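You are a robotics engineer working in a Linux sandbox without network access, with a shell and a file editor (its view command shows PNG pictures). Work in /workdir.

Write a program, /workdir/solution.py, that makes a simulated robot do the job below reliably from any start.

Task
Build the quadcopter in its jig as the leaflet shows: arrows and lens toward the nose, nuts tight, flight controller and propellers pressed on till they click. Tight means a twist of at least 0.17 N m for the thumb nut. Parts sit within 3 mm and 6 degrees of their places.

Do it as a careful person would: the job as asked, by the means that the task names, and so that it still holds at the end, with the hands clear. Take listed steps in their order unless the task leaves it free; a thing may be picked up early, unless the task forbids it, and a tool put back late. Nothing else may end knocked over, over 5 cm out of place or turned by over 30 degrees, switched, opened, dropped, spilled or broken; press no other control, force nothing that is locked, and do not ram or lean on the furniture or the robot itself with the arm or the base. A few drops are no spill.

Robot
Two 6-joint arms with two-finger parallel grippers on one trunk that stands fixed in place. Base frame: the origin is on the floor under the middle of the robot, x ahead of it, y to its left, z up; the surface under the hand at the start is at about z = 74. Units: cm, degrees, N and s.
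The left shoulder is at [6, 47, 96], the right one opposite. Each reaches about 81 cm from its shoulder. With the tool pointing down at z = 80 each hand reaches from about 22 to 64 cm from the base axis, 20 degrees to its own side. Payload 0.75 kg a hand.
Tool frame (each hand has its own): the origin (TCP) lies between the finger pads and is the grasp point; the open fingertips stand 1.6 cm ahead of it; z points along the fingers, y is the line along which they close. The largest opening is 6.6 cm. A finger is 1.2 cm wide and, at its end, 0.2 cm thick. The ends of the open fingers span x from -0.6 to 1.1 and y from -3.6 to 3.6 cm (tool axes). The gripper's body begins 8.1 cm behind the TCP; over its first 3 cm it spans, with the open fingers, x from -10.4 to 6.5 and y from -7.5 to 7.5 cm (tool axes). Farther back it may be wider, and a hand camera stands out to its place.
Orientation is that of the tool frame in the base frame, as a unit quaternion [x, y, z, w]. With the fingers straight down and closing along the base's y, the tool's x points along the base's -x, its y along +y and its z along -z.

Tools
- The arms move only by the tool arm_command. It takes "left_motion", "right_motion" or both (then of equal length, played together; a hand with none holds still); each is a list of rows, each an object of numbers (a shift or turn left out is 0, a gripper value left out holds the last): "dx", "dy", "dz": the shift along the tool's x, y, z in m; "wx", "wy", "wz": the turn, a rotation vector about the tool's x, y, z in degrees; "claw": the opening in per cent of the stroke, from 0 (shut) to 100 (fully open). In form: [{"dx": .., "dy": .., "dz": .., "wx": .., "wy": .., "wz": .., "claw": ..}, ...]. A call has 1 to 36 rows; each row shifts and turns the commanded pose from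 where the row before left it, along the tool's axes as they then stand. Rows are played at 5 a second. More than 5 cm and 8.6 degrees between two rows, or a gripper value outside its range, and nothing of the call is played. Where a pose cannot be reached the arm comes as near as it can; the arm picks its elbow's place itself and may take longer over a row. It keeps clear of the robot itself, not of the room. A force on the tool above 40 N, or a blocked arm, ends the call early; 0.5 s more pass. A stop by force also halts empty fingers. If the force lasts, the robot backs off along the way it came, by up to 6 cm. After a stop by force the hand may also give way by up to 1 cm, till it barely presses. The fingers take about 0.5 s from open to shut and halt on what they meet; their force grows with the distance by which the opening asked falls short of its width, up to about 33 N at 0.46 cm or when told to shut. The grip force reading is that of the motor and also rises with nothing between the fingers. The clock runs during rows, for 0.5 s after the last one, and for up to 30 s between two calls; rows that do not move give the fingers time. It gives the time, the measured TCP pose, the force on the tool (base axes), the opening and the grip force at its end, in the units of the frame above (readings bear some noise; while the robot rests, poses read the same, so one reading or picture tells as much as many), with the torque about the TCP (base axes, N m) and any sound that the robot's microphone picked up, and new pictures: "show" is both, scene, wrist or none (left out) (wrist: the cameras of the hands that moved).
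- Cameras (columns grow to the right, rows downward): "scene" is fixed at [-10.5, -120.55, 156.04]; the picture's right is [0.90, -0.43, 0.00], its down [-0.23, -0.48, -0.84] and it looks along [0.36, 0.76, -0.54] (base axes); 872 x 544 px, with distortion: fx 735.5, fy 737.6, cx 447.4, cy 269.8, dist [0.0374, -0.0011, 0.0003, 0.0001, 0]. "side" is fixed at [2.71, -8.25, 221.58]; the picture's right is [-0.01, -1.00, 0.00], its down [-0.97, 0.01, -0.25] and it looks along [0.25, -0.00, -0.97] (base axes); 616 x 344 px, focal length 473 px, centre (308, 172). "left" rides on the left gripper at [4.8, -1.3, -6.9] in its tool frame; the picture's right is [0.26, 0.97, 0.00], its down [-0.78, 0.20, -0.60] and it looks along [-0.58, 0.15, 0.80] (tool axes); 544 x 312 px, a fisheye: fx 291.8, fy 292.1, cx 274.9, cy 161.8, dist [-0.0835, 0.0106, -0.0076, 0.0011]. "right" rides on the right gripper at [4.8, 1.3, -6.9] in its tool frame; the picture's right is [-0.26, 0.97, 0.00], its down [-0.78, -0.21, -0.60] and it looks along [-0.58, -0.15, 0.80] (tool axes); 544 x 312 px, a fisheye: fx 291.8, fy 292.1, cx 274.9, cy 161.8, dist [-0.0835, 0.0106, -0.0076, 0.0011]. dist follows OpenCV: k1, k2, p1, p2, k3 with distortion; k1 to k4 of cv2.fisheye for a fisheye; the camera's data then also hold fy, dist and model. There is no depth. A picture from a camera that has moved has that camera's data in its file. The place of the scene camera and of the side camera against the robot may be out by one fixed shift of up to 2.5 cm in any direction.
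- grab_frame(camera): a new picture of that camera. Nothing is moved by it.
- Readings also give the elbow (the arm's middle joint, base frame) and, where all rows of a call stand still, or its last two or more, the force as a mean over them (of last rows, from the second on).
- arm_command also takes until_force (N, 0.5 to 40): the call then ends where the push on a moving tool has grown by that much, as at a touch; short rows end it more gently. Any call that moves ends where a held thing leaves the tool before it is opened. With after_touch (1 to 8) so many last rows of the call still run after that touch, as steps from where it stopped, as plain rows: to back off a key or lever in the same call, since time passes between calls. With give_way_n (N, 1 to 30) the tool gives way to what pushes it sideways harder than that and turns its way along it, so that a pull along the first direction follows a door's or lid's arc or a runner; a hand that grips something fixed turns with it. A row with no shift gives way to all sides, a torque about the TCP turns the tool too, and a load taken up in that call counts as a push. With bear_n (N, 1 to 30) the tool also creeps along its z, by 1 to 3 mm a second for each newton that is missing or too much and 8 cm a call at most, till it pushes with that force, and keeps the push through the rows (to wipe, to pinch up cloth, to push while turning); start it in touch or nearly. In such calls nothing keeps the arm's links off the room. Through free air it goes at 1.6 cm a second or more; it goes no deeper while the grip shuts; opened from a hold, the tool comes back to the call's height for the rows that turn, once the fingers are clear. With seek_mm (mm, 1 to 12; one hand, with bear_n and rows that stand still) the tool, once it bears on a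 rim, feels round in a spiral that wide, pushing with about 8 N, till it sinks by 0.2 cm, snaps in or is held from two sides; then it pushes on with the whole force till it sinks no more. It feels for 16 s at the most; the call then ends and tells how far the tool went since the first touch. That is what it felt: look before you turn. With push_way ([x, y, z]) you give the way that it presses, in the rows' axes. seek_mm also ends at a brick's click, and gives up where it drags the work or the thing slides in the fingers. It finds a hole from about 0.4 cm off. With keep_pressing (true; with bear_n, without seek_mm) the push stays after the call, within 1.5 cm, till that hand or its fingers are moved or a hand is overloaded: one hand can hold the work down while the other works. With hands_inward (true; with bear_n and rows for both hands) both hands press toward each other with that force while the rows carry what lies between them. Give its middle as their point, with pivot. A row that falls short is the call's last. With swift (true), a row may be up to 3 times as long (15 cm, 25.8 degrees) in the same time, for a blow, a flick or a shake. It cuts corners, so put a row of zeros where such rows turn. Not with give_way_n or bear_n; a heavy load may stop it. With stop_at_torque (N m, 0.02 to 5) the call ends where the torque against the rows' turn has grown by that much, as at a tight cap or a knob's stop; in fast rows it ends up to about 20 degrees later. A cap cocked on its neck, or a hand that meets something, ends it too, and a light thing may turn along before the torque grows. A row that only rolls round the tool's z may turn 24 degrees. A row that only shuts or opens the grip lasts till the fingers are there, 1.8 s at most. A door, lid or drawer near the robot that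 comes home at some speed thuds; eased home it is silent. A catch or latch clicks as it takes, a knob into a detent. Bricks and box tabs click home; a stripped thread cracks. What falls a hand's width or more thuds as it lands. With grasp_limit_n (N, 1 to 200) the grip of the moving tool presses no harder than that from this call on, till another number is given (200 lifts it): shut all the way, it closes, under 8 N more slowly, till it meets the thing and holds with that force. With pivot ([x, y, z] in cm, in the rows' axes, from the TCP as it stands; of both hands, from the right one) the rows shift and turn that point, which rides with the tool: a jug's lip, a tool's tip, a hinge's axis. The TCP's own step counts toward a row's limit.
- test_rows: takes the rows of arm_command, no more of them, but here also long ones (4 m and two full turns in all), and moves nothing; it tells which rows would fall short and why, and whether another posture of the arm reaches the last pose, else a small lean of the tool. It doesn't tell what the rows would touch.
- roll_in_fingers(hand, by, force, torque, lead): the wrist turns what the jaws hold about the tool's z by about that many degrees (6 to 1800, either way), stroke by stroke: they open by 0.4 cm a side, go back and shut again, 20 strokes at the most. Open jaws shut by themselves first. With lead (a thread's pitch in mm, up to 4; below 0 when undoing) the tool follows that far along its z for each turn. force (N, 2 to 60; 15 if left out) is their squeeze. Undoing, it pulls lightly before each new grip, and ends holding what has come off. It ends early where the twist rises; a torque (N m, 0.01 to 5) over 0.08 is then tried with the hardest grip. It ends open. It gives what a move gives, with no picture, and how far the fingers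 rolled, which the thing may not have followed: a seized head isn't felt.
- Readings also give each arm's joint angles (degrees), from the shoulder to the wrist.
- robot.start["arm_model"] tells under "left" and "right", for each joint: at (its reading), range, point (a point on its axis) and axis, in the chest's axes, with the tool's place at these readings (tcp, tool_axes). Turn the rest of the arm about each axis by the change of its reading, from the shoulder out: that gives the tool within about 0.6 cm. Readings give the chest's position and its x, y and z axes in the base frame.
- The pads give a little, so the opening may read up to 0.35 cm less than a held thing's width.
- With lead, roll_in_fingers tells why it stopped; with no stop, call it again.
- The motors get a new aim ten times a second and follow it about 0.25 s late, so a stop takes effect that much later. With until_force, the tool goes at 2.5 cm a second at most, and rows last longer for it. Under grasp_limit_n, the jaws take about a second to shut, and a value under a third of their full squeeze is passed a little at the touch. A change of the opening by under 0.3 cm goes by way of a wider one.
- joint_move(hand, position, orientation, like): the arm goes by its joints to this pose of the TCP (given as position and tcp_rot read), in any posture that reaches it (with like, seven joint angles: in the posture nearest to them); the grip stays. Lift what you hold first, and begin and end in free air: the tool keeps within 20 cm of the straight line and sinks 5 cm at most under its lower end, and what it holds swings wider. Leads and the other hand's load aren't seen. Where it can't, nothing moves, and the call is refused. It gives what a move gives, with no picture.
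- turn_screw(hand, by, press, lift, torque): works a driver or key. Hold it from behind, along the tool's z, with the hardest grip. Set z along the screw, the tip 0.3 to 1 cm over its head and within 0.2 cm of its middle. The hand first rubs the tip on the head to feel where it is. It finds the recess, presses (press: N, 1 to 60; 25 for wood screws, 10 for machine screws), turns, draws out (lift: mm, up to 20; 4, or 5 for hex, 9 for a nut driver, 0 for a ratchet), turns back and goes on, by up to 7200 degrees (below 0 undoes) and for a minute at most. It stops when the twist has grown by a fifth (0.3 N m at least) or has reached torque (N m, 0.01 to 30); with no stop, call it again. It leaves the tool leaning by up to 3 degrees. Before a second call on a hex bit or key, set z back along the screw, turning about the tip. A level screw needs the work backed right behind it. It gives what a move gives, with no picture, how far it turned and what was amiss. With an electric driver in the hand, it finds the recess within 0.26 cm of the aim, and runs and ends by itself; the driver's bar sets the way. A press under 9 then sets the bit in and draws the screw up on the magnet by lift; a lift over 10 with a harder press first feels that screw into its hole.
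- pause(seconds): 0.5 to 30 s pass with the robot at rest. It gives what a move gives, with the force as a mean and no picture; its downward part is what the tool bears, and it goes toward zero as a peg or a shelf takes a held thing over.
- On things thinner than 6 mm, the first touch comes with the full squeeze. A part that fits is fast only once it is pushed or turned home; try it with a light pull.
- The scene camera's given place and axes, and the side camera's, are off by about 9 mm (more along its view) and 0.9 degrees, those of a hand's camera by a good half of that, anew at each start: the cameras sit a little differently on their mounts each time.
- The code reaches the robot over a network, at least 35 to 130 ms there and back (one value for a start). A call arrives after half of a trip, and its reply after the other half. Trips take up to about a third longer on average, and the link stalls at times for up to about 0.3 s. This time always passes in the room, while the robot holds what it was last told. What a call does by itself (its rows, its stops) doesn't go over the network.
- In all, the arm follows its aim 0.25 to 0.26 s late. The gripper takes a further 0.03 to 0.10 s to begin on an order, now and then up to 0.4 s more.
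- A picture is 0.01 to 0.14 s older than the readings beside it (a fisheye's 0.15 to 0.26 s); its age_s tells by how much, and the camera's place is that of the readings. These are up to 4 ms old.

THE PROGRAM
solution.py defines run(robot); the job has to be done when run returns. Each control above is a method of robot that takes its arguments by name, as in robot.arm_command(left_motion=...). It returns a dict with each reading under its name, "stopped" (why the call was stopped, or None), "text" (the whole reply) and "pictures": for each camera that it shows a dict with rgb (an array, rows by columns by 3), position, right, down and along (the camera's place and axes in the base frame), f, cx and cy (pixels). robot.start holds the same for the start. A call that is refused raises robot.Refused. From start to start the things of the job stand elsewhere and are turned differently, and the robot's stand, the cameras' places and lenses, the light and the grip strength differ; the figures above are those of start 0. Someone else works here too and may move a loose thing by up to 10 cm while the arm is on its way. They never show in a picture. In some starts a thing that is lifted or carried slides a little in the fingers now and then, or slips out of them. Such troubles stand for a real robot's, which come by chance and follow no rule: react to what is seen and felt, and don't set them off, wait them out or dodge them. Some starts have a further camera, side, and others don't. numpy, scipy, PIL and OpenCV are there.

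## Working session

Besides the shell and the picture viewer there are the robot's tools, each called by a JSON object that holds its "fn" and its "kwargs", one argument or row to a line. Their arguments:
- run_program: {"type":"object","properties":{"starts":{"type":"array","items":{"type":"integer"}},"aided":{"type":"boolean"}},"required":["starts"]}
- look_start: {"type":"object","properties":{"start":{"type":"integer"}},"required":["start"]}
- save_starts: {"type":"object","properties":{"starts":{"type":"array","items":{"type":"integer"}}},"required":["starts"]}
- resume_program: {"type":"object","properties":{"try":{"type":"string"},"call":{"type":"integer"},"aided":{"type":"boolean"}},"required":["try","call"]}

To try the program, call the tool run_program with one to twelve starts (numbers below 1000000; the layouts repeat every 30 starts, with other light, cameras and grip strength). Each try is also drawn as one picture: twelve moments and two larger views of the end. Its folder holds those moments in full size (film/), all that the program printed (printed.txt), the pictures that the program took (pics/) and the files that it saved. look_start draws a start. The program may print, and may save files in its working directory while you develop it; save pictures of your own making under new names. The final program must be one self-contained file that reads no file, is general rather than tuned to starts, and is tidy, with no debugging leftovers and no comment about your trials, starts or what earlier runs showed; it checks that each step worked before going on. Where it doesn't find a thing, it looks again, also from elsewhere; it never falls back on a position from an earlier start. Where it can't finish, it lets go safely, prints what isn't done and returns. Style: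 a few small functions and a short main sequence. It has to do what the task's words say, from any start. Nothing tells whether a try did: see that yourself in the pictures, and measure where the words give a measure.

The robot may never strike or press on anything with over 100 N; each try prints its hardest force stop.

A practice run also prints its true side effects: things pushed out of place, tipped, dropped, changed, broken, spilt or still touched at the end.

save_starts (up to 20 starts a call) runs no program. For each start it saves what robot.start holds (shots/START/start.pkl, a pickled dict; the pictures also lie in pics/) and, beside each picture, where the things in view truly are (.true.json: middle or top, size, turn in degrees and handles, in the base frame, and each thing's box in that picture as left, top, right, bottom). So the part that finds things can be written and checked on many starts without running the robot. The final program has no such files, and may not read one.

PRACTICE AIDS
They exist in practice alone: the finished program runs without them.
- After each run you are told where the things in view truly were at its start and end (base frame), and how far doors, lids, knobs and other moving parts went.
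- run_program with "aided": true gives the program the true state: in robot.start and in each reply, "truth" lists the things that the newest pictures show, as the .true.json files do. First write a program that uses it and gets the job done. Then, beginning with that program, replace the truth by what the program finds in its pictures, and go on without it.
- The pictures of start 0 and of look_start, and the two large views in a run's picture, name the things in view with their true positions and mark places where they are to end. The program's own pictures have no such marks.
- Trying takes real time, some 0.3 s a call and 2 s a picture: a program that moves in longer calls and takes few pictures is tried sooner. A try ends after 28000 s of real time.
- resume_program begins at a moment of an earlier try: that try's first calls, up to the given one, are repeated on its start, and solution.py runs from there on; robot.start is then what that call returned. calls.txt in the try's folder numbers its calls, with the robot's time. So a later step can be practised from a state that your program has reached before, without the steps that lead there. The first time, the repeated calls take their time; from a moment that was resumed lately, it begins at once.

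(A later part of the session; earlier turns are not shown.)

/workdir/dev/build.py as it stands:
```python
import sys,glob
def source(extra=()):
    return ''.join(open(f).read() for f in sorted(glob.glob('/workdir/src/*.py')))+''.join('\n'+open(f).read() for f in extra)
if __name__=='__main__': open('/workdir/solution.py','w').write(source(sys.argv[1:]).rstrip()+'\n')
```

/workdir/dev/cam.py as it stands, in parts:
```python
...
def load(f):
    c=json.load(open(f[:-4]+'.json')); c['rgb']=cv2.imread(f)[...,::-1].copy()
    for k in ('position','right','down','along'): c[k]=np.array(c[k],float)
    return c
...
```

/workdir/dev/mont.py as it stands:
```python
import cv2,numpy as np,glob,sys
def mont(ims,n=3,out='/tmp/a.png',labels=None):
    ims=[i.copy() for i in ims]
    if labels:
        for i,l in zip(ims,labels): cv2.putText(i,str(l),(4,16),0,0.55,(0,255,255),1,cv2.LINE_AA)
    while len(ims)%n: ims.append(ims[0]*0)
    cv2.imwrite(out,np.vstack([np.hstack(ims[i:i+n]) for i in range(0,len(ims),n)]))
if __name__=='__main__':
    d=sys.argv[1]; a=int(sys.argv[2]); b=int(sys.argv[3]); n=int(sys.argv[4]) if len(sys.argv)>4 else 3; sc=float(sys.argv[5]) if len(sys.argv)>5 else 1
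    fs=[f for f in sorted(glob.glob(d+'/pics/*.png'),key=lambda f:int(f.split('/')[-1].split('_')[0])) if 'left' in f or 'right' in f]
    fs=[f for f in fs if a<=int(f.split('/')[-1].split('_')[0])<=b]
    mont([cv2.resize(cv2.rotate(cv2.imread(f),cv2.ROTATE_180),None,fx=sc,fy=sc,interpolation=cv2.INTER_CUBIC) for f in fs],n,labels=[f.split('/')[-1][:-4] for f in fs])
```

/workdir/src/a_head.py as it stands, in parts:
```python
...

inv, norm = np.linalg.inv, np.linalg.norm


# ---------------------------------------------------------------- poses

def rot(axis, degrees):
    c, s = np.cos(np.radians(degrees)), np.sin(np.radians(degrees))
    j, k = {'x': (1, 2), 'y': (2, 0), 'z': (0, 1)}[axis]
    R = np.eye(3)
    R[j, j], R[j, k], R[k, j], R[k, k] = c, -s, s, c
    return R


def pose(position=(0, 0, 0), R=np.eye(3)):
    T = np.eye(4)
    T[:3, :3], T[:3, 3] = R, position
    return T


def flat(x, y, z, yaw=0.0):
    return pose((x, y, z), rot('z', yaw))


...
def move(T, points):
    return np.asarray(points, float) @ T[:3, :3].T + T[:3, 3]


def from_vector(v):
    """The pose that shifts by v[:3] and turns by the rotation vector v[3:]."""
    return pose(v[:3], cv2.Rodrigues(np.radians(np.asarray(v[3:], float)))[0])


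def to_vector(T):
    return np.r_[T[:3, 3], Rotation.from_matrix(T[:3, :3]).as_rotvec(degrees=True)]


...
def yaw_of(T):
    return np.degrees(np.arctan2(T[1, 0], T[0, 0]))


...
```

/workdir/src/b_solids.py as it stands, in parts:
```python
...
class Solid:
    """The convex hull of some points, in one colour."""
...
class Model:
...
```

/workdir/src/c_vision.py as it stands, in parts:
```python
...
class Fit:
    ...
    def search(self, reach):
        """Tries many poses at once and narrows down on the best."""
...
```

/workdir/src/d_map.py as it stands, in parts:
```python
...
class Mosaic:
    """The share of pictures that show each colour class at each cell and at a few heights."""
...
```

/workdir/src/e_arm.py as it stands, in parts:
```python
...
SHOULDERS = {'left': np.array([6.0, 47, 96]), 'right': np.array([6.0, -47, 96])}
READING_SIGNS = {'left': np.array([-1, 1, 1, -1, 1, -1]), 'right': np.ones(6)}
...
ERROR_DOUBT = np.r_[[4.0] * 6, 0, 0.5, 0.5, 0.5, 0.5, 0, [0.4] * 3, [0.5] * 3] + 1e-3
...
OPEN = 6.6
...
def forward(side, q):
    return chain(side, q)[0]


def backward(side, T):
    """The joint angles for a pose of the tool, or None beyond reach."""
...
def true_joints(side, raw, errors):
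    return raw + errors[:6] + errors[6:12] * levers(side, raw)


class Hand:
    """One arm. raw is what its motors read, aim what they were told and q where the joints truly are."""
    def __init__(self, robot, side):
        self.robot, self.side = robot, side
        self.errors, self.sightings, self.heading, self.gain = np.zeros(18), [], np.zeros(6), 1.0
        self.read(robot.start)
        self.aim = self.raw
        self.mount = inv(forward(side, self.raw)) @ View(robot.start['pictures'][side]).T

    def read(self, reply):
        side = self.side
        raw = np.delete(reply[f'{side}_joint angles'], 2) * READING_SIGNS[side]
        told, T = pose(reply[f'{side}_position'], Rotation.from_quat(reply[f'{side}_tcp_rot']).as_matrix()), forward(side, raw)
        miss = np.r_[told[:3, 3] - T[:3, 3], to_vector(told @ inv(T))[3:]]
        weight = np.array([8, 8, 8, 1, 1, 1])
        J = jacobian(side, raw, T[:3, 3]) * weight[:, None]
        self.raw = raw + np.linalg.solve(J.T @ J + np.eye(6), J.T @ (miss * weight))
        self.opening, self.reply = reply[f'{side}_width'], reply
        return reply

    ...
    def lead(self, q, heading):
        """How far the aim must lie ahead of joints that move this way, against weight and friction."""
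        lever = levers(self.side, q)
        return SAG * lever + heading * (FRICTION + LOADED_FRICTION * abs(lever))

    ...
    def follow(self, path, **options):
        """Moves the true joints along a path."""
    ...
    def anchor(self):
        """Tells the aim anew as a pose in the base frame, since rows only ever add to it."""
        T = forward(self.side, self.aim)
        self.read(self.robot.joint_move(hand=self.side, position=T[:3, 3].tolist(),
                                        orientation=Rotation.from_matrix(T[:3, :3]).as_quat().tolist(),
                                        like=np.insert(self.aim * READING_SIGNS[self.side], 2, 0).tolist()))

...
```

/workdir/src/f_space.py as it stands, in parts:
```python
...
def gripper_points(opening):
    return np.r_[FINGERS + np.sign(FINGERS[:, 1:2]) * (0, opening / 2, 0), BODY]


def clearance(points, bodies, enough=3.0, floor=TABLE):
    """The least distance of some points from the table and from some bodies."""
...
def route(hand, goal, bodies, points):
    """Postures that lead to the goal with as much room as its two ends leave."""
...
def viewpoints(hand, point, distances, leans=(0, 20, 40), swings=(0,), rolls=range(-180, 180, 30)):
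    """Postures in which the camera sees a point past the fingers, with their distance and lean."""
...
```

```bash
cd /workdir; cat > src/g_survey.py <<'E'


# ---------------------------------------------------------------- learning the arms' errors and the table

UNEXPLORED = (Model(box(20, 95, -75, 75, 0, 7, 'table'),
                    Solid([(x, y, z) for x, z in ((60, 0), (70, 30), (95, 30), (95, 0)) for y in (-45, 45)], 'white')),
              flat(0, 0, TABLE))
SURVEY = [(33, -5), (33, 22), (33, 46), (50, 56), (50, 34), (50, 10), (67, -3), (67, 22), (67, 45)]


class Thing:
    def __init__(self, name, T):
        self.name, self.model, self.T = name, MODELS[name], T

    @property
    def body(self):
        return self.model, self.T


class Bench:
    """The two hands and all that is known to be on the table."""

    def __init__(self, robot):
        self.hands = [Hand(robot, side) for side in ('left', 'right')]
        self.jig, self.things, self.active = None, [], None

    def bodies(self, *without):
        return [thing.body for thing in self.things if thing not in without] or [UNEXPLORED]

    def go(self, hand, goal, opening=None):
        """Takes a hand to a posture, with the other one out of the way."""
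        other = self.hands[hand is self.hands[0]]
        if not other.parked:
            self.park(other)
        self.travel(hand, goal, opening)

    def travel(self, hand, goal, opening=None):
        hand.follow(route(hand, goal, self.bodies(), gripper_points(OPEN)), opening=opening)
        hand.anchor()
        hand.parked = False

    def park(self, hand):
        self.travel(hand, np.array([35 if hand.side == 'left' else -35, -15, 110, 0, 70, 0.0]))
        hand.parked = True

    def clear_viewpoints(self, hand, point, *args, **options):
        points, bodies = gripper_points(OPEN), self.bodies()
        return [item for item in viewpoints(hand, point, *args, **options)
                if clearance(move(forward(hand.side, item[0]), points), bodies) > 2]

    def look_at(self, hand, point, distance):
        """A picture of a point from about this distance, as steep and as soon as can be had."""
        options = self.clear_viewpoints(hand, point, distance * np.array([1, 1.2, 1.5]), leans=(10, 25, 40, 50))
        if options:
            self.go(hand, min(options, key=lambda o: abs(o[0] - hand.q).max() / 6 + o[1] + o[2] / 2)[0], OPEN)
            return hand.look()


def calibrate(bench):
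    """Finds the errors of both arms, and the jig's place, that explain all sightings of the jig."""
    def residuals(x):
        jig, found = inv(flat(x[0], x[1], TABLE, x[2])), []
        for hand, errors in zip(bench.hands, x[3:].reshape(2, -1) * ERROR_DOUBT):
            camera = hand.mount @ from_vector(errors[12:])
            found += [weight @ to_vector(jig @ forward(hand.side, true_joints(hand.side, raw, errors)) @ camera @ seen)
                      for raw, seen, weight in hand.sightings]
        return np.concatenate([x[3:], *found])

    start = np.r_[bench.jig.T[:2, 3], yaw_of(bench.jig.T), *(hand.errors / ERROR_DOUBT for hand in bench.hands)]
    x = least_squares(residuals, start, loss='soft_l1', f_scale=3, max_nfev=25, ftol=1e-4).x
    bench.jig.T = flat(x[0], x[1], TABLE, x[2])
    for hand, errors in zip(bench.hands, x[3:].reshape(2, -1) * ERROR_DOUBT):
        hand.errors = errors


def sight_jig(bench, hand, view):
    """Looks for the jig in a picture and, if it is there, notes how it lies to the camera."""
    def guesses():
        if len(hand.sightings) > 1:
            yield bench.jig.T
        for _, T in Mosaic([view]).search(MODELS['jig'], np.eye(4), range(-12, 13, 4), np.ones(CELLS), 2, step=3):
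            yield T

    for T in guesses():
        for reach, spread in ((36, 2.5), (14, 1.0), (6, 0.5)):
            fit = Fit(view, [(MODELS['jig'], T)], T, spread * np.array([1, 1, 1, 2, 2, 2]), reach=reach)
            T = fit.T
        if fit.score > 0.45 and fit.count > 150:
            bench.jig = bench.jig or Thing('jig', T)
            doubt = 4 * fit.doubt + np.diag(np.array([0.03, 0.03, 0.03, 0.06, 0.06, 0.06]) ** 2)
            hand.sightings.append((view.raw, inv(view.T) @ T, np.linalg.cholesky(inv(doubt)).T))
            return True
    return False


def learn_arm(bench, hand):
    """Views the jig from many postures to learn where the hand truly is; gives the pictures."""
    views, way = [], np.sign(SHOULDERS[hand.side][1])
    for y in (4, -8, 16):
        views.append(bench.look_at(hand, np.array([47, way * y, TABLE]), 34))
        if sight_jig(bench, hand, views[-1]):
            break
    else:
        raise Unfinished('the jig was not found')
    calibrate(bench)
    options = bench.clear_viewpoints(hand, bench.jig.T[:3, 3], (22, 30, 42), (10, 30, 50), (-35, 0, 35), range(-150, 151, 60))
    postures, chosen = np.array([q for q, _, _ in options]), [hand.q]
    for _ in range(9):
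        apart = norm((postures[:, None] - chosen) / (20, 15, 25, 30, 30, 130), axis=2).min(1)
        chosen.append(postures[apart.argmax()])
    for q in sorted(chosen[1:], key=lambda q: q[5] * np.sign(-hand.q[5] or 1)):
        bench.go(hand, q, OPEN)
        views.append(hand.look())
        if sight_jig(bench, hand, views[-1]):
            calibrate(bench)
    if len(hand.sightings) < 5:
        raise Unfinished('the jig was not seen well enough')
    return views
E
python3 - <<'E'
s=open('/workdir/src/e_arm.py').read()
s=s.replace("        self.read(robot.start)\n","        self.parked = False\n        self.read(robot.start)\n")
open('/workdir/src/e_arm.py','w').write(s)
s=open('/workdir/src/a_head.py').read()
s=s.replace("np.linalg.norm\n\n","np.linalg.norm\n\n\nclass Unfinished(Exception):\n    \"\"\"The job can't go on.\"\"\"\n\n",1)
open('/workdir/src/a_head.py','w').write(s)
E
cat > dev/x_log.py <<'E'

import pickle, time
np.set_printoptions(suppress=True, linewidth=200, precision=3)
LOG = []
class Logged:
    def __init__(s, robot):
        s.r = robot; s.start = robot.start; s.Refused = robot.Refused; s.n = 0; s.t = robot.start['t']
    def __getattr__(s, name):
        def call(**k):
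            o = getattr(s.r, name)(**k); s.n += 1; s.t = o.get('t', s.t)
            LOG.append(('call', s.n, name, k, {a: b for a, b in o.items() if a != 'pictures'}))
            if o.get('stopped'): print('  STOPPED', s.n, name, o['stopped'])
            return o
        return call
_look = Hand.look
def look(self, *a, **k):
    v = _look(self, *a, **k); v.n = self.robot.n; v.side = self.side
    LOG.append(('view', self.robot.n, self.side, dict(T=v.T, raw=v.raw, opening=self.opening, camera=self.camera, pic={a: b for a, b in self.reply['pictures'][self.side].items() if a != 'rgb'})))
    return v
Hand.look = look
_play = Hand.play
def play(self, aims, *a, **k):
    r0, a0 = self.raw, self.aim
    o = _play(self, aims, *a, **k)
    LOG.append(('play', self.robot.n, self.side, dict(raw0=r0, aim0=a0, aim=self.aim, raw=self.raw, heading=self.heading.copy(), q=self.q)))
    return o
Hand.play = play
def save(**more):
    pickle.dump(dict(log=LOG, **more), open('log.pkl', 'wb'))
E
cat > dev/x_data.py <<'E'

def run(robot):
    robot = Logged(robot); bench = Bench(robot); t0 = time.time()
    try:
        for hand in bench.hands:
            learn_arm(bench, hand)
            print(hand.side, len(hand.sightings), hand.errors, to_vector(bench.jig.T), robot.n, robot.t, time.time() - t0, time.process_time())
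            way = np.sign(SHOULDERS[hand.side][1])
            for x, y in SURVEY:
                if bench.look_at(hand, np.array([x, way * y, TABLE]), 30) is None: print('no view', x, y)
            print('survey', robot.n, robot.t, time.time() - t0, time.process_time())
            rng = np.random.default_rng(1)
            for r, tilt in ((28, 0), (40, 0), (50, 0), (57, 0), (66, 35)):
                T = pose(SHOULDERS[hand.side] + rot('z', -way * 45) @ (r, 0, -9), rot('z', -way * 45) @ rot('y', 180 - tilt))
                q0 = hand.reach(T)
                if q0 is None: print('unreach', r); continue
                bench.go(hand, q0); LOG.append(('mark', robot.n, 'friction', r)); s = np.array([1, 1, 1, 1, 1, 1.])
                for k in range(3):
                    s = -s; base = hand.raw + hand.lead(hand.q, s)
                    for d in (0.6, 0.9, 1.0, 1.1):
                        hand.play([base + s * d])
                a = hand.raw; hand.anchor(); print('anchor moved', hand.raw - a)
            print('friction', robot.n, robot.t, time.time() - t0, time.process_time())
        if abs(robot.start['left_position'][0] - 34.73) < 0.01:
            L, R = bench.hands; LOG.append(('mark', robot.n, 'shape', 0))
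            bench.travel(R, R.reach(pose((38, -14, 88), rot('z', 40) @ rot('y', 180))))
            for tilt, z, eye, aimz in ((0, 88, (34, 20, 103), 96), (60, 90, (34, 12, 122), 95)):
                for roll in (-160, -120, -80, -40, 0, 40, 80, 120):
                    p = np.array([38, -14, z]) + (tilt > 0) * np.array([4, 8, 0])
                    bench.travel(R, R.reach(pose(p, rot('z', 45) @ rot('y', 180 - tilt) @ rot('z', roll))))
                    if roll == -160:
                        c = move(R.T, (0, 0, -8)); d = norm(c - eye); lean = np.degrees(np.arccos((eye[2] - c[2]) / d))
                        opts = list(viewpoints(L, c, (30, 34), (70, 60, 50) if tilt == 0 else (30, 40), (0,), (0, 30, -30)))
                        print(len(opts)); bench.travel(L, opts[0][0])
                    R.play([], rest=1); L.look(); LOG.append(('other', robot.n, R.T))
    finally:
        save(jig=bench.jig and bench.jig.T, errors=[h.errors for h in bench.hands], mounts=[h.mount for h in bench.hands], sightings=[h.sightings for h in bench.hands])
E
cat > dev/fake.py <<'E'
"""kinematic stand-in for the robot, to catch plain bugs offline"""
from lib import *
class Fake:
    class Refused(Exception): pass
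    def __init__(s,n=0):
        s.start=pickle.load(open(f'/workdir/shots/{n}/start.pkl','rb')); s.t=0; s.w={h:6.6 for h in SHOULDERS}
        s.q={h:np.delete(s.start[h+'_joint angles'],2)*READING_SIGNS[h] for h in SHOULDERS}
    def reply(s):
        o=dict(s.start); o['t']=s.t
        for h in SHOULDERS:
            T=forward(h,s.q[h]); o[h+'_position']=T[:3,3].round(2); o[h+'_tcp_rot']=Rotation.from_matrix(T[:3,:3]).as_quat().round(3); o[h+'_joint angles']=np.insert(s.q[h]*READING_SIGNS[h],2,0).round(1); o[h+'_width']=s.w[h]
        return o
    def arm_command(s,**k):
        for h in SHOULDERS:
            for r in k.get(h+'_motion',[]):
                s.q[h]=backward(h,forward(h,s.q[h])@from_vector(np.array([r.get(a,0) for a in 'dx dy dz wx wy wz'.split()])*(100,100,100,1,1,1))); s.t+=.2
        s.t+=.6; return s.reply()
    def joint_move(s,**k): s.t+=.8; return s.reply()
E
cat > /tmp/t.py <<'E'
import sys; sys.path.insert(0,'/workdir/dev')
from fake import *
print(len(FINGERS),len(BODY))
ims=[]
for n in range(30):
    b=Bench(Fake(n)); h=b.hands[0]; v=h.look(); t=time.time(); ok=sight_jig(b,h,v); t1=time.time()
    if ok: calibrate(b)
    print(n,ok,ok and to_vector(b.jig.T).round(1),h.errors[:6].round(1),round(t1-t,2),round(time.time()-t1,2))
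b=Bench(Fake(0))
for h in b.hands:
    way=np.sign(SHOULDERS[h.side][1])
    for x,y in [(47,4),(47,-8)]+SURVEY:
        t=time.time(); v=b.look_at(h,np.array([x,way*y,TABLE]),30); print(x,y,v and (h.q.round(),h.T[:3,3].round(),round(h.robot.t,1)),round(time.time()-t,2))
E
python3 /tmp/t.py
```

```text
2127 731
0 True [46.9 -7.8 74.   0.   0.  -0.3] [ 0.   0.1 -0.4  1.5 -1.1 -0. ] 0.79 0.1
1 True [50.8 10.9 74.   0.   0.  -1.6] [ 0.  -0.5  0.1 -2.3  1.3  0. ] 0.37 0.11
2 True [49.6 12.7 74.   0.   0.   4.4] [-0.  -0.3  0.6 -1.8  2.   0. ] 0.37 0.18
3 True [45.2  1.3 74.   0.   0.   0. ] [ 0.  -0.6  0.1 -3.2  1.2  0. ] 0.37 0.14
4 True [44.5  6.  74.   0.   0.   1.7] [-0.  -0.5  0.5 -2.9  2.4  0.1] 0.34 0.09
5 True [46.3  5.5 74.   0.   0.  -2.5] [-0.   1.1 -0.1  1.1 -1.8 -0. ] 0.3 0.12
6 True [44.8  0.5 74.   0.   0.  -2. ] [-0.  -0.3  0.7 -2.   2.1  0.1] 0.34 0.14
7 True [47.2  9.3 74.   0.   0.   3.4] [ 0.   0.6  0.3  6.6 -0.4 -0.2] 0.3 0.22
8 True [46.6  7.1 74.   0.   0.   3. ] [ 0.   0.4  0.2  1.  -0.1 -0. ] 0.3 0.12
9 True [51.   7.  74.   0.   0.  -0.8] [-0.  -0.2  0.4  2.1  1.5 -0.1] 0.33 0.09
10 True [ 43.8 -14.6  74.    0.    0.   -4.2] [ 0.   0.3  0.3 -1.2  0.2  0. ] 0.31 0.13
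11 True [46.5 -5.2 74.   0.   0.  -0.9] [-0.   0.4 -0.8 -2.8 -2.6  0. ] 0.29 0.09
12 True [45.7  0.7 74.   0.   0.  -3. ] [-0.   0.4  0.1  0.1 -0.4 -0. ] 0.3 0.06
13 True [50.6 -6.9 74.   0.   0.   3.6] [ 0.   0.4  0.2  0.5 -0.  -0. ] 0.32 0.12
14 True [46.2 -7.9 74.   0.   0.   1.2] [ 0.   0.7  0.2 -0.8 -0.3  0. ] 0.31 0.1
15 True [45.7 16.9 74.   0.   0.   1.2] [ 0.   0.6  0.2 -1.1 -0.5  0. ] 0.33 0.11
16 True [47.1  2.5 74.   0.   0.   0.6] [ 0.   0.6 -0.4  2.1 -2.5 -0.1] 0.32 0.1
17 True [47.2  7.7 74.   0.   0.   2. ] [ 0.   1.5 -0.1  4.7 -2.7 -0.2] 0.34 0.17
18 True [46.4 -3.4 74.   0.   0.  -0.6] [ 0.  -0.2 -0.3 -0.9 -0.5  0. ] 0.35 0.14
19 True [46.6  1.5 74.   0.   0.   2.1] [-0.   0.6 -0.5 -0.6 -2.6  0. ] 0.36 0.07
20 True [47.6 -0.9 74.   0.   0.   2.4] [-0.  -0.6 -0.6  3.7 -0.6 -0. ] 0.31 0.14
21 True [45.8  5.7 74.   0.   0.   0.5] [ 0.   0.3  0.3 -1.3  0.4  0. ] 0.31 0.12
22 True [51.3  1.6 74.   0.   0.   0.5] [ 0.  -0.3  0.3  0.4  1.3 -0. ] 0.27 0.06
23 True [46.6  1.6 74.   0.   0.  -1.1] [ 0.   0.2 -0.1  0.4 -0.6 -0. ] 0.38 0.06
24 True [47.4 -2.8 74.   0.   0.   1.9] [ 0.   0.9 -0.6  1.6 -2.5 -0. ] 0.34 0.08
25 True [45.5 -5.4 74.   0.   0.  -5.2] [-0.   0.9 -0.2 -2.8 -1.5  0.1] 0.31 0.11
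26 True [46.4 12.3 74.   0.   0.   2.3] [ 0.   1.2 -0.2  0.3 -2.4 -0. ] 0.32 0.14
27 True [52.5 -2.9 74.   0.   0.   0.2] [ 0.  -0.2 -0.9  2.1 -2.  -0. ] 0.28 0.12
28 True [46.9  7.  74.   0.   0.  -0.2] [ 0.   1.7  0.5  2.8 -1.9 -0.2] 0.3 0.14
29 True [44.6 -4.  74.   0.   0.  -1.8] [-0.   0.5  0.  -4.1 -0.5  0.1] 0.38 0.18
47 4 (array([-37.,  50.,  31., -19., 101., -52.]), array([46.,  8., 96.]), 5.8) 0.11
47 -8 (array([ -46.,   46.,   39.,  -23.,   75., -108.]), array([44., -3., 98.]), 9.6) 0.1
33 -5 (array([-52.,  32.,  65., -24.,  78., -73.]), array([32.,  0., 97.]), 12.8) 0.1
33 22 (array([-28.,   0., 111., -18.,  74., -37.]), array([32., 26., 96.]), 16.2) 0.08
33 46 (array([ 10., -12., 123.,  -9.,  79., -14.]), array([30., 48., 96.]), 19.4) 0.06
50 56 (array([ 24.,  15.,  91., -19.,  78., -42.]), array([46., 58., 96.]), 22.8) 0.1
50 34 (array([ -3.,   8., 102., -26.,  66., -64.]), array([46., 37., 96.]), 26.0) 0.1
50 10 (array([-30.,  31.,  67., -24.,  76., -72.]), array([48., 14., 96.]), 29.4) 0.11
67 -3 (array([ -36.,   43.,   59.,  -24.,   35., -130.]), array([59.,  3., 94.]), 33.2) 0.09
67 22 (array([ -18.,   26.,   65.,  -15.,   60., -141.]), array([ 60.,  25., 103.]), 36.6) 0.1
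67 45 (array([   3.,   22.,   85.,  -19.,   45., -134.]), array([61., 45., 95.]), 40.2) 0.11
47 4 (array([36., 35., 60., 24., 79., 74.]), array([45., -8., 96.]), 50.4) 0.14
47 -8 (array([ 46.,  48.,  37.,  22.,  75., 109.]), array([45.,  3., 96.]), 53.6) 0.1
33 -5 (array([52., 32., 65., 24., 77., 73.]), array([32., -0., 97.]), 56.8) 0.1
33 22 (array([ 28.,   0., 111.,  18.,  74.,  37.]), array([ 32., -26.,  96.]), 60.2) 0.08
33 46 (array([-10., -12., 124.,   9.,  79.,  14.]), array([ 30., -48.,  96.]), 63.4) 0.07
50 56 (array([-24.,  15.,  91.,  19.,  78.,  42.]), array([ 46., -58.,  96.]), 66.8) 0.1
50 34 (array([  3.,   8., 102.,  26.,  66.,  64.]), array([ 46., -37.,  96.]), 70.0) 0.11
50 10 (array([30., 31., 68., 24., 76., 72.]), array([ 48., -14.,  96.]), 73.4) 0.11
67 -3 (array([ 36.,  43.,  58.,  23.,  35., 130.]), array([59., -3., 94.]), 77.2) 0.09
67 22 (array([ 18.,  26.,  64.,  15.,  60., 141.]), array([ 60., -25., 103.]), 80.6) 0.11
67 45 (array([ -3.,  23.,  85.,  19.,  45., 134.]), array([ 61., -45.,  95.]), 84.2) 0.11
```

```bash
cd /workdir; python3 dev/build.py dev/x_log.py dev/x_data.py && python3 -c "import solution"
```

```text
(no output)
```

{"fn": "run_program", "kwargs": {
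  "starts": [0,2,13]
}}

```text
start 0: the program crashed; ended at 371 s after 307 calls; force stops 0; side effects: none; picture: runs/007_start0/film.png
truly, at the start (base frame, cm): orange motor arm middle [38.1, 34.8, 75.8], turned 149.0 degrees; silver motor arm middle [30.1, 16.3, 76.3], turned 80.0 degrees; orange motor arm middle [36.8, 18.7, 76.3], turned 94.0 degrees; silver motor arm middle [48.6, 27.8, 75.8], turned -101.0 degrees; power board middle [28.4, -36.1, 74.8], turned 180.0 degrees; nose camera middle [64.3, -47.7, 75.4], turned -128.0 degrees; red spacer middle [29.1, -14.6, 75.3], turned 91.0 degrees; red spacer middle [46.9, -24.5, 75.3], turned 97.0 degrees; red spacer middle [61.3, -4.8, 75.3], turned -32.0 degrees; red spacer middle [31.6, -46.4, 75.3], turned 108.0 degrees; top plate middle [47.4, -60.9, 74.7], turned 50.0 degrees; orange propeller middle [65.9, 20.4, 74.9], turned 138.0 degrees; white propeller middle [41.0, -26.8, 74.9], turned -26.0 degrees; orange propeller middle [54.6, -46.6, 74.9], turned 142.0 degrees; white propeller middle [41.7, 4.8, 74.9], turned 90.0 degrees; flight controller middle [33.2, -23.6, 74.6], turned 28.0 degrees
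truly, at the end (base frame, cm): orange motor arm middle [38.1, 34.8, 75.8], turned 149.0 degrees; silver motor arm middle [30.1, 16.3, 76.3], turned 80.0 degrees; orange motor arm middle [36.8, 18.7, 76.3], turned 94.0 degrees; silver motor arm middle [48.6, 27.8, 75.8], turned -101.0 degrees; power board middle [28.4, -36.1, 74.8], turned 180.0 degrees; nose camera middle [64.3, -47.7, 75.4], turned -128.0 degrees; red spacer middle [29.1, -14.6, 75.3], turned 91.0 degrees; red spacer middle [46.9, -24.5, 75.3], turned 97.0 degrees; red spacer middle [61.3, -4.8, 75.3], turned -32.0 degrees; red spacer middle [31.6, -46.4, 75.3], turned 108.0 degrees; top plate middle [47.4, -60.9, 74.7], turned 50.0 degrees; orange propeller middle [65.9, 20.4, 74.9], turned 138.0 degrees; white propeller middle [41.0, -26.8, 74.9], turned -26.0 degrees; orange propeller middle [54.6, -46.6, 74.9], turned 142.0 degrees; white propeller middle [41.7, 4.8, 74.9], turned 90.0 degrees; flight controller middle [33.2, -23.6, 74.6], turned 28.0 degrees
left 10 [-0.     0.999 -0.341  1.17  -1.311 -0.652  0.    -0.591  0.173  0.342  0.14   0.    -0.121  0.121 -0.369 -0.357  0.042  0.039] [46.817 -7.79  74.     0.     0.     0.396] 35 63.9 41.05254578590393 6.156280553
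survey 62 96.3 62.910847902297974 7.117998684
anchor moved [ 0.006 -0.    -0.022 -0.038 -0.018  0.014]
anchor moved [-0.022 -0.014 -0.085  0.034  0.006 -0.071]
anchor moved [-0.132 -0.052 -0.006  0.036 -0.008 -0.047]
anchor moved [ 0.012 -0.109  0.437 -0.019 -0.242  0.011]
anchor moved [-0.005 -0.131  0.026 -0.006 -0.027 -0.001]
friction 137 160.6 97.41371846199036 7.423430847
right 10 [ 0.717  1.42  -1.211 -2.371 -0.175 -2.909 -0.    -0.747  0.619  1.092  0.22  -0.    -0.499  0.02  -0.815 -0.344  0.24   0.201] [46.388 -8.083 74.     0.     0.    -0.096] 169 233.0 160.67357969284058 17.340852548
survey 196 264.1 187.42784905433655 18.169494329
anchor moved [-0.002  0.013 -0.033 -0.17  -0.176 -0.002]
anchor moved [-0.025 -0.024 -0.005  0.013  0.016 -0.066]
anchor moved [-0.068  0.009 -0.011  0.014 -0.067 -0.086]
anchor moved [-0.013 -0.028  0.016 -0.003  0.027 -0.006]
anchor moved [-0.015 -0.009 -0.052 -0.048  0.03  -0.022]
friction 271 328.1 227.64539432525635 18.449349862
18
Traceback (most recent call last):
  File "solution.py", line 976, in run
    bench.travel(R, R.reach(pose(p, rot('z', 45) @ rot('y', 180 - tilt) @ rot('z', roll))))
    ~~~~~~~~~~~~^^^^^^^^^^^^^^^^^^^^^^^^^^^^^^^^^^^^^^^^^^^^^^^^^^^^^^^^^^^^^^^^^^^^^^^^^^^
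  File "solution.py", line 835, in travel
    hand.follow(route(hand, goal, self.bodies(), gripper_points(OPEN)), opening=opening)
                ~~~~~^^^^^^^^^^^^^^^^^^^^^^^^^^^^^^^^^^^^^^^^^^^^^^^^^
  File "solution.py", line 780, in route
    ends, tried = [(q, room(q)) for q in (hand.q, goal)], []
                       ~~~~^^^
  File "solution.py", line 774, in room
    return clearance(move(forward(hand.side, q), points), bodies)
                          ~~~~~~~^^^^^^^^^^^^^^
  File "solution.py", line 599, in forward
    return chain(side, q)[0]
           ~~~~~^^^^^^^^^
  File "solution.py", line 585, in chain
    turret = rot('z', q[0])
                      ~^^^
TypeError: 'NoneType' object is not subscriptable

start 2: the program crashed; ended at 176 s after 148 calls; force stops 0; side effects: none; picture: runs/007_start2/film.png
truly, at the start (base frame, cm): orange motor arm middle [50.2, 40.7, 75.8], turned 161.0 degrees; silver motor arm middle [59.9, 44.9, 75.8], turned -91.0 degrees; orange motor arm middle [41.9, 20.9, 76.2], turned 174.0 degrees; silver motor arm middle [41.3, 50.6, 75.8], turned 13.0 degrees; power board middle [35.1, 6.4, 74.8], turned -122.0 degrees; nose camera middle [31.5, -16.1, 75.4], turned -174.0 degrees; red spacer middle [55.2, -18.6, 75.8], turned 155.0 degrees; red spacer middle [66.4, -5.6, 75.3], turned 5.0 degrees; red spacer middle [46.7, -27.4, 75.3], turned 118.0 degrees; red spacer middle [40.8, -25.3, 75.3], turned 101.0 degrees; top plate middle [32.4, -28.2, 74.7], turned -102.0 degrees; orange propeller middle [65.4, 18.5, 75.0], turned 44.0 degrees; white propeller middle [61.6, -39.5, 74.9], turned -71.0 degrees; orange propeller middle [66.1, -20.6, 74.9], turned 179.0 degrees; white propeller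 middle [68.4, 44.7, 74.9], turned 152.0 degrees; flight controller middle [72.5, -20.2, 74.6], turned 93.0 degrees
truly, at the end (base frame, cm): orange motor arm middle [50.2, 40.7, 75.8], turned 161.0 degrees; silver motor arm middle [59.9, 44.9, 75.8], turned -91.0 degrees; orange motor arm middle [41.9, 20.9, 76.2], turned 174.0 degrees; silver motor arm middle [41.3, 50.6, 75.8], turned 13.0 degrees; power board middle [35.1, 6.4, 74.8], turned -122.0 degrees; nose camera middle [31.5, -16.1, 75.4], turned -174.0 degrees; red spacer middle [55.2, -18.6, 75.8], turned 155.0 degrees; red spacer middle [66.4, -5.6, 75.3], turned 5.0 degrees; red spacer middle [46.7, -27.4, 75.3], turned 118.0 degrees; red spacer middle [40.8, -25.3, 75.3], turned 101.0 degrees; top plate middle [32.4, -28.2, 74.7], turned -102.0 degrees; orange propeller middle [65.4, 18.5, 75.0], turned 44.0 degrees; white propeller middle [61.6, -39.5, 74.9], turned -71.0 degrees; orange propeller middle [66.1, -20.6, 74.9], turned 179.0 degrees; white propeller middle [68.4, 44.7, 74.9], turned 152.0 degrees; flight controller middle [72.5, -20.2, 74.6], turned 93.0 degrees
left 10 [ 0.     0.642 -0.188 -1.405  2.306  4.813  0.    -0.529  0.092  0.676  0.249  0.     0.09   0.078 -0.031  0.245  0.059  0.116] [50.078 11.446 74.     0.     0.    -0.351] 35 61.7 41.15753221511841 6.429778947
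survey 62 93.2 62.92573261260986 7.379354059
anchor moved [-0.022 -0.186 -0.058 -0.031 -0.036 -0.002]
anchor moved [-0.008 -0.026 -0.006 -0.    -0.163 -0.056]
anchor moved [ 0.008 -0.011 -0.039 -0.045  0.033  0.01 ]
anchor moved [-0.02  -0.173  0.066  0.023 -0.215  0.009]
anchor moved [-0.008 -0.002 -0.028  0.017 -0.036 -0.002]
friction 137 157.3 99.02664613723755 7.686631946
Traceback (most recent call last):
  File "solution.py", line 952, in run
    learn_arm(bench, hand)
    ~~~~~~~~~^^^^^^^^^^^^^
  File "solution.py", line 901, in learn_arm
    raise Unfinished('the jig was not found')
<run_path>.Unfinished: the jig was not found

start 13: the program ran to its end; ended at 331 s after 273 calls; force stops 0; side effects: none; picture: runs/007_start13/film.png
truly, at the start (base frame, cm): orange motor arm middle [35.5, 18.5, 76.3], turned 90.0 degrees; silver motor arm middle [45.8, 18.6, 75.8], turned 2.0 degrees; orange motor arm middle [43.4, 4.8, 76.2], turned 153.0 degrees; silver motor arm middle [58.2, 20.0, 75.8], turned -71.0 degrees; power board middle [42.4, -33.4, 74.8], turned 97.0 degrees; nose camera middle [35.5, -5.1, 75.4], turned -49.0 degrees; red spacer middle [60.7, -32.0, 75.3], turned -6.0 degrees; red spacer middle [40.5, -26.3, 75.3], turned -28.0 degrees; red spacer middle [62.2, -24.6, 75.3], turned 127.0 degrees; red spacer middle [47.4, -54.5, 75.3], turned 68.0 degrees; top plate middle [37.1, -60.7, 74.7], turned -61.0 degrees; orange propeller middle [60.7, 5.4, 74.9], turned 90.0 degrees; white propeller middle [59.9, -45.8, 74.9], turned 6.0 degrees; orange propeller middle [76.1, -32.1, 74.9], turned -2.0 degrees; white propeller middle [66.5, 29.2, 74.9], turned -169.0 degrees; flight controller middle [65.6, -12.3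, 74.6], turned -144.0 degrees
truly, at the end (base frame, cm): orange motor arm middle [35.5, 18.5, 76.3], turned 90.0 degrees; silver motor arm middle [45.8, 18.6, 75.8], turned 2.0 degrees; orange motor arm middle [43.4, 4.8, 76.2], turned 153.0 degrees; silver motor arm middle [58.2, 20.0, 75.8], turned -71.0 degrees; power board middle [42.4, -33.4, 74.8], turned 97.0 degrees; nose camera middle [35.5, -5.1, 75.4], turned -49.0 degrees; red spacer middle [60.7, -32.0, 75.3], turned -6.0 degrees; red spacer middle [40.5, -26.3, 75.3], turned -28.0 degrees; red spacer middle [62.2, -24.6, 75.3], turned 127.0 degrees; red spacer middle [47.4, -54.5, 75.3], turned 68.0 degrees; top plate middle [37.1, -60.7, 74.7], turned -61.0 degrees; orange propeller middle [60.7, 5.4, 74.9], turned 90.0 degrees; white propeller middle [59.9, -45.8, 74.9], turned 6.0 degrees; orange propeller middle [76.1, -32.1, 74.9], turned -2.0 degrees; white propeller middle [66.5, 29.2, 74.9], turned -169.0 degrees; flight controller middle [65.6, -12.3, 74.6], turned -144.0 degrees
left 10 [-0.     0.69  -0.131 -0.009 -0.102  3.436  0.    -0.344  0.172  0.095 -0.049  0.     0.078  0.581  0.59  -0.377  0.467  0.397] [50.95  -8.067 74.     0.     0.    -0.006] 32 50.1 35.534353733062744 6.378136744
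survey 59 84.6 58.16843104362488 7.340324782
anchor moved [-0.095 -0.047 -0.017 -0.024  0.042 -0.04 ]
anchor moved [-0.089 -0.046  0.006 -0.013  0.006 -0.091]
anchor moved [-0.006 -0.287 -0.065 -0.107 -0.251  0.013]
anchor moved [ 0.02  -0.041  0.028 -0.122 -0.09   0.016]
anchor moved [-0.001 -0.037  0.033 -0.06  -0.041  0.024]
friction 134 152.8 95.83055758476257 7.640753142
right 10 [-0.938  0.415 -0.097  1.996  0.262 -1.903 -0.    -0.211  0.336 -0.15  -0.203 -0.    -0.323  0.269  0.118 -0.336 -0.056 -0.026] [50.997 -8.002 74.     0.     0.    -0.019] 171 230.2 162.6123926639557 16.629307261
survey 198 262.6 189.54864525794983 17.464720985
anchor moved [-0.005 -0.011 -0.009 -0.02  -0.039  0.004]
anchor moved [-0.008 -0.017 -0.014 -0.004  0.012 -0.004]
anchor moved [-0.02  -0.034  0.001 -0.007 -0.005 -0.01 ]
anchor moved [-0.    -0.068  0.09   0.    -0.027  0.001]
anchor moved [-0.003 -0.056 -0.57  -0.028  0.403 -0.032]
friction 273 330.7 229.93888807296753 17.741140529
```

```bash
cd /workdir; ls runs/007_start2/pics | grep png | tr '\n' ' '; python3 dev/mont.py runs/007_start2 138 150 3; cp /tmp/a.png /tmp/b.png; python3 dev/mont.py runs/007_start2 1 62 4 0.9
```

```text
000_left.png 000_right.png 000_scene.png 000_side.png 006_left.png 009_left.png 013_left.png 017_left.png 022_left.png 026_left.png 030_left.png 033_left.png 037_left.png 041_left.png 045_left.png 049_left.png 052_left.png 056_left.png 059_left.png 063_left.png 066_left.png 070_left.png 074_left.png 077_left.png 167_right.png 171_right.png 174_right.png Traceback (most recent call last):
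  File "/workdir/dev/mont.py", line 12, in <module>
    mont([cv2.resize(cv2.rotate(cv2.imread(f),cv2.ROTATE_180),None,fx=sc,fy=sc,interpolation=cv2.INTER_CUBIC) for f in fs],n,labels=[f.split('/')[-1][:-4] for f in fs])
    ~~~~^^^^^^^^^^^^^^^^^^^^^^^^^^^^^^^^^^^^^^^^^^^^^^^^^^^^^^^^^^^^^^^^^^^^^^^^^^^^^^^^^^^^^^^^^^^^^^^^^^^^^^^^^^^^^^^^^^^^^^^^^^^^^^^^^^^^^^^^^^^^^^^^^^^^^^^^^^^^^^^^
  File "/workdir/dev/mont.py", line 7, in mont
    cv2.imwrite(out,np.vstack([np.hstack(ims[i:i+n]) for i in range(0,len(ims),n)]))
                    ~~~~~~~~~^^^^^^^^^^^^^^^^^^^^^^^^^^^^^^^^^^^^^^^^^^^^^^^^^^^^^^
    return _nx.concatenate(arrs, 0, dtype=dtype, casting=casting)
           ~~~~~~~~~~~~~~~^^^^^^^^^^^^^^^^^^^^^^^^^^^^^^^^^^^^^^^
ValueError: need at least one array to concatenate
```

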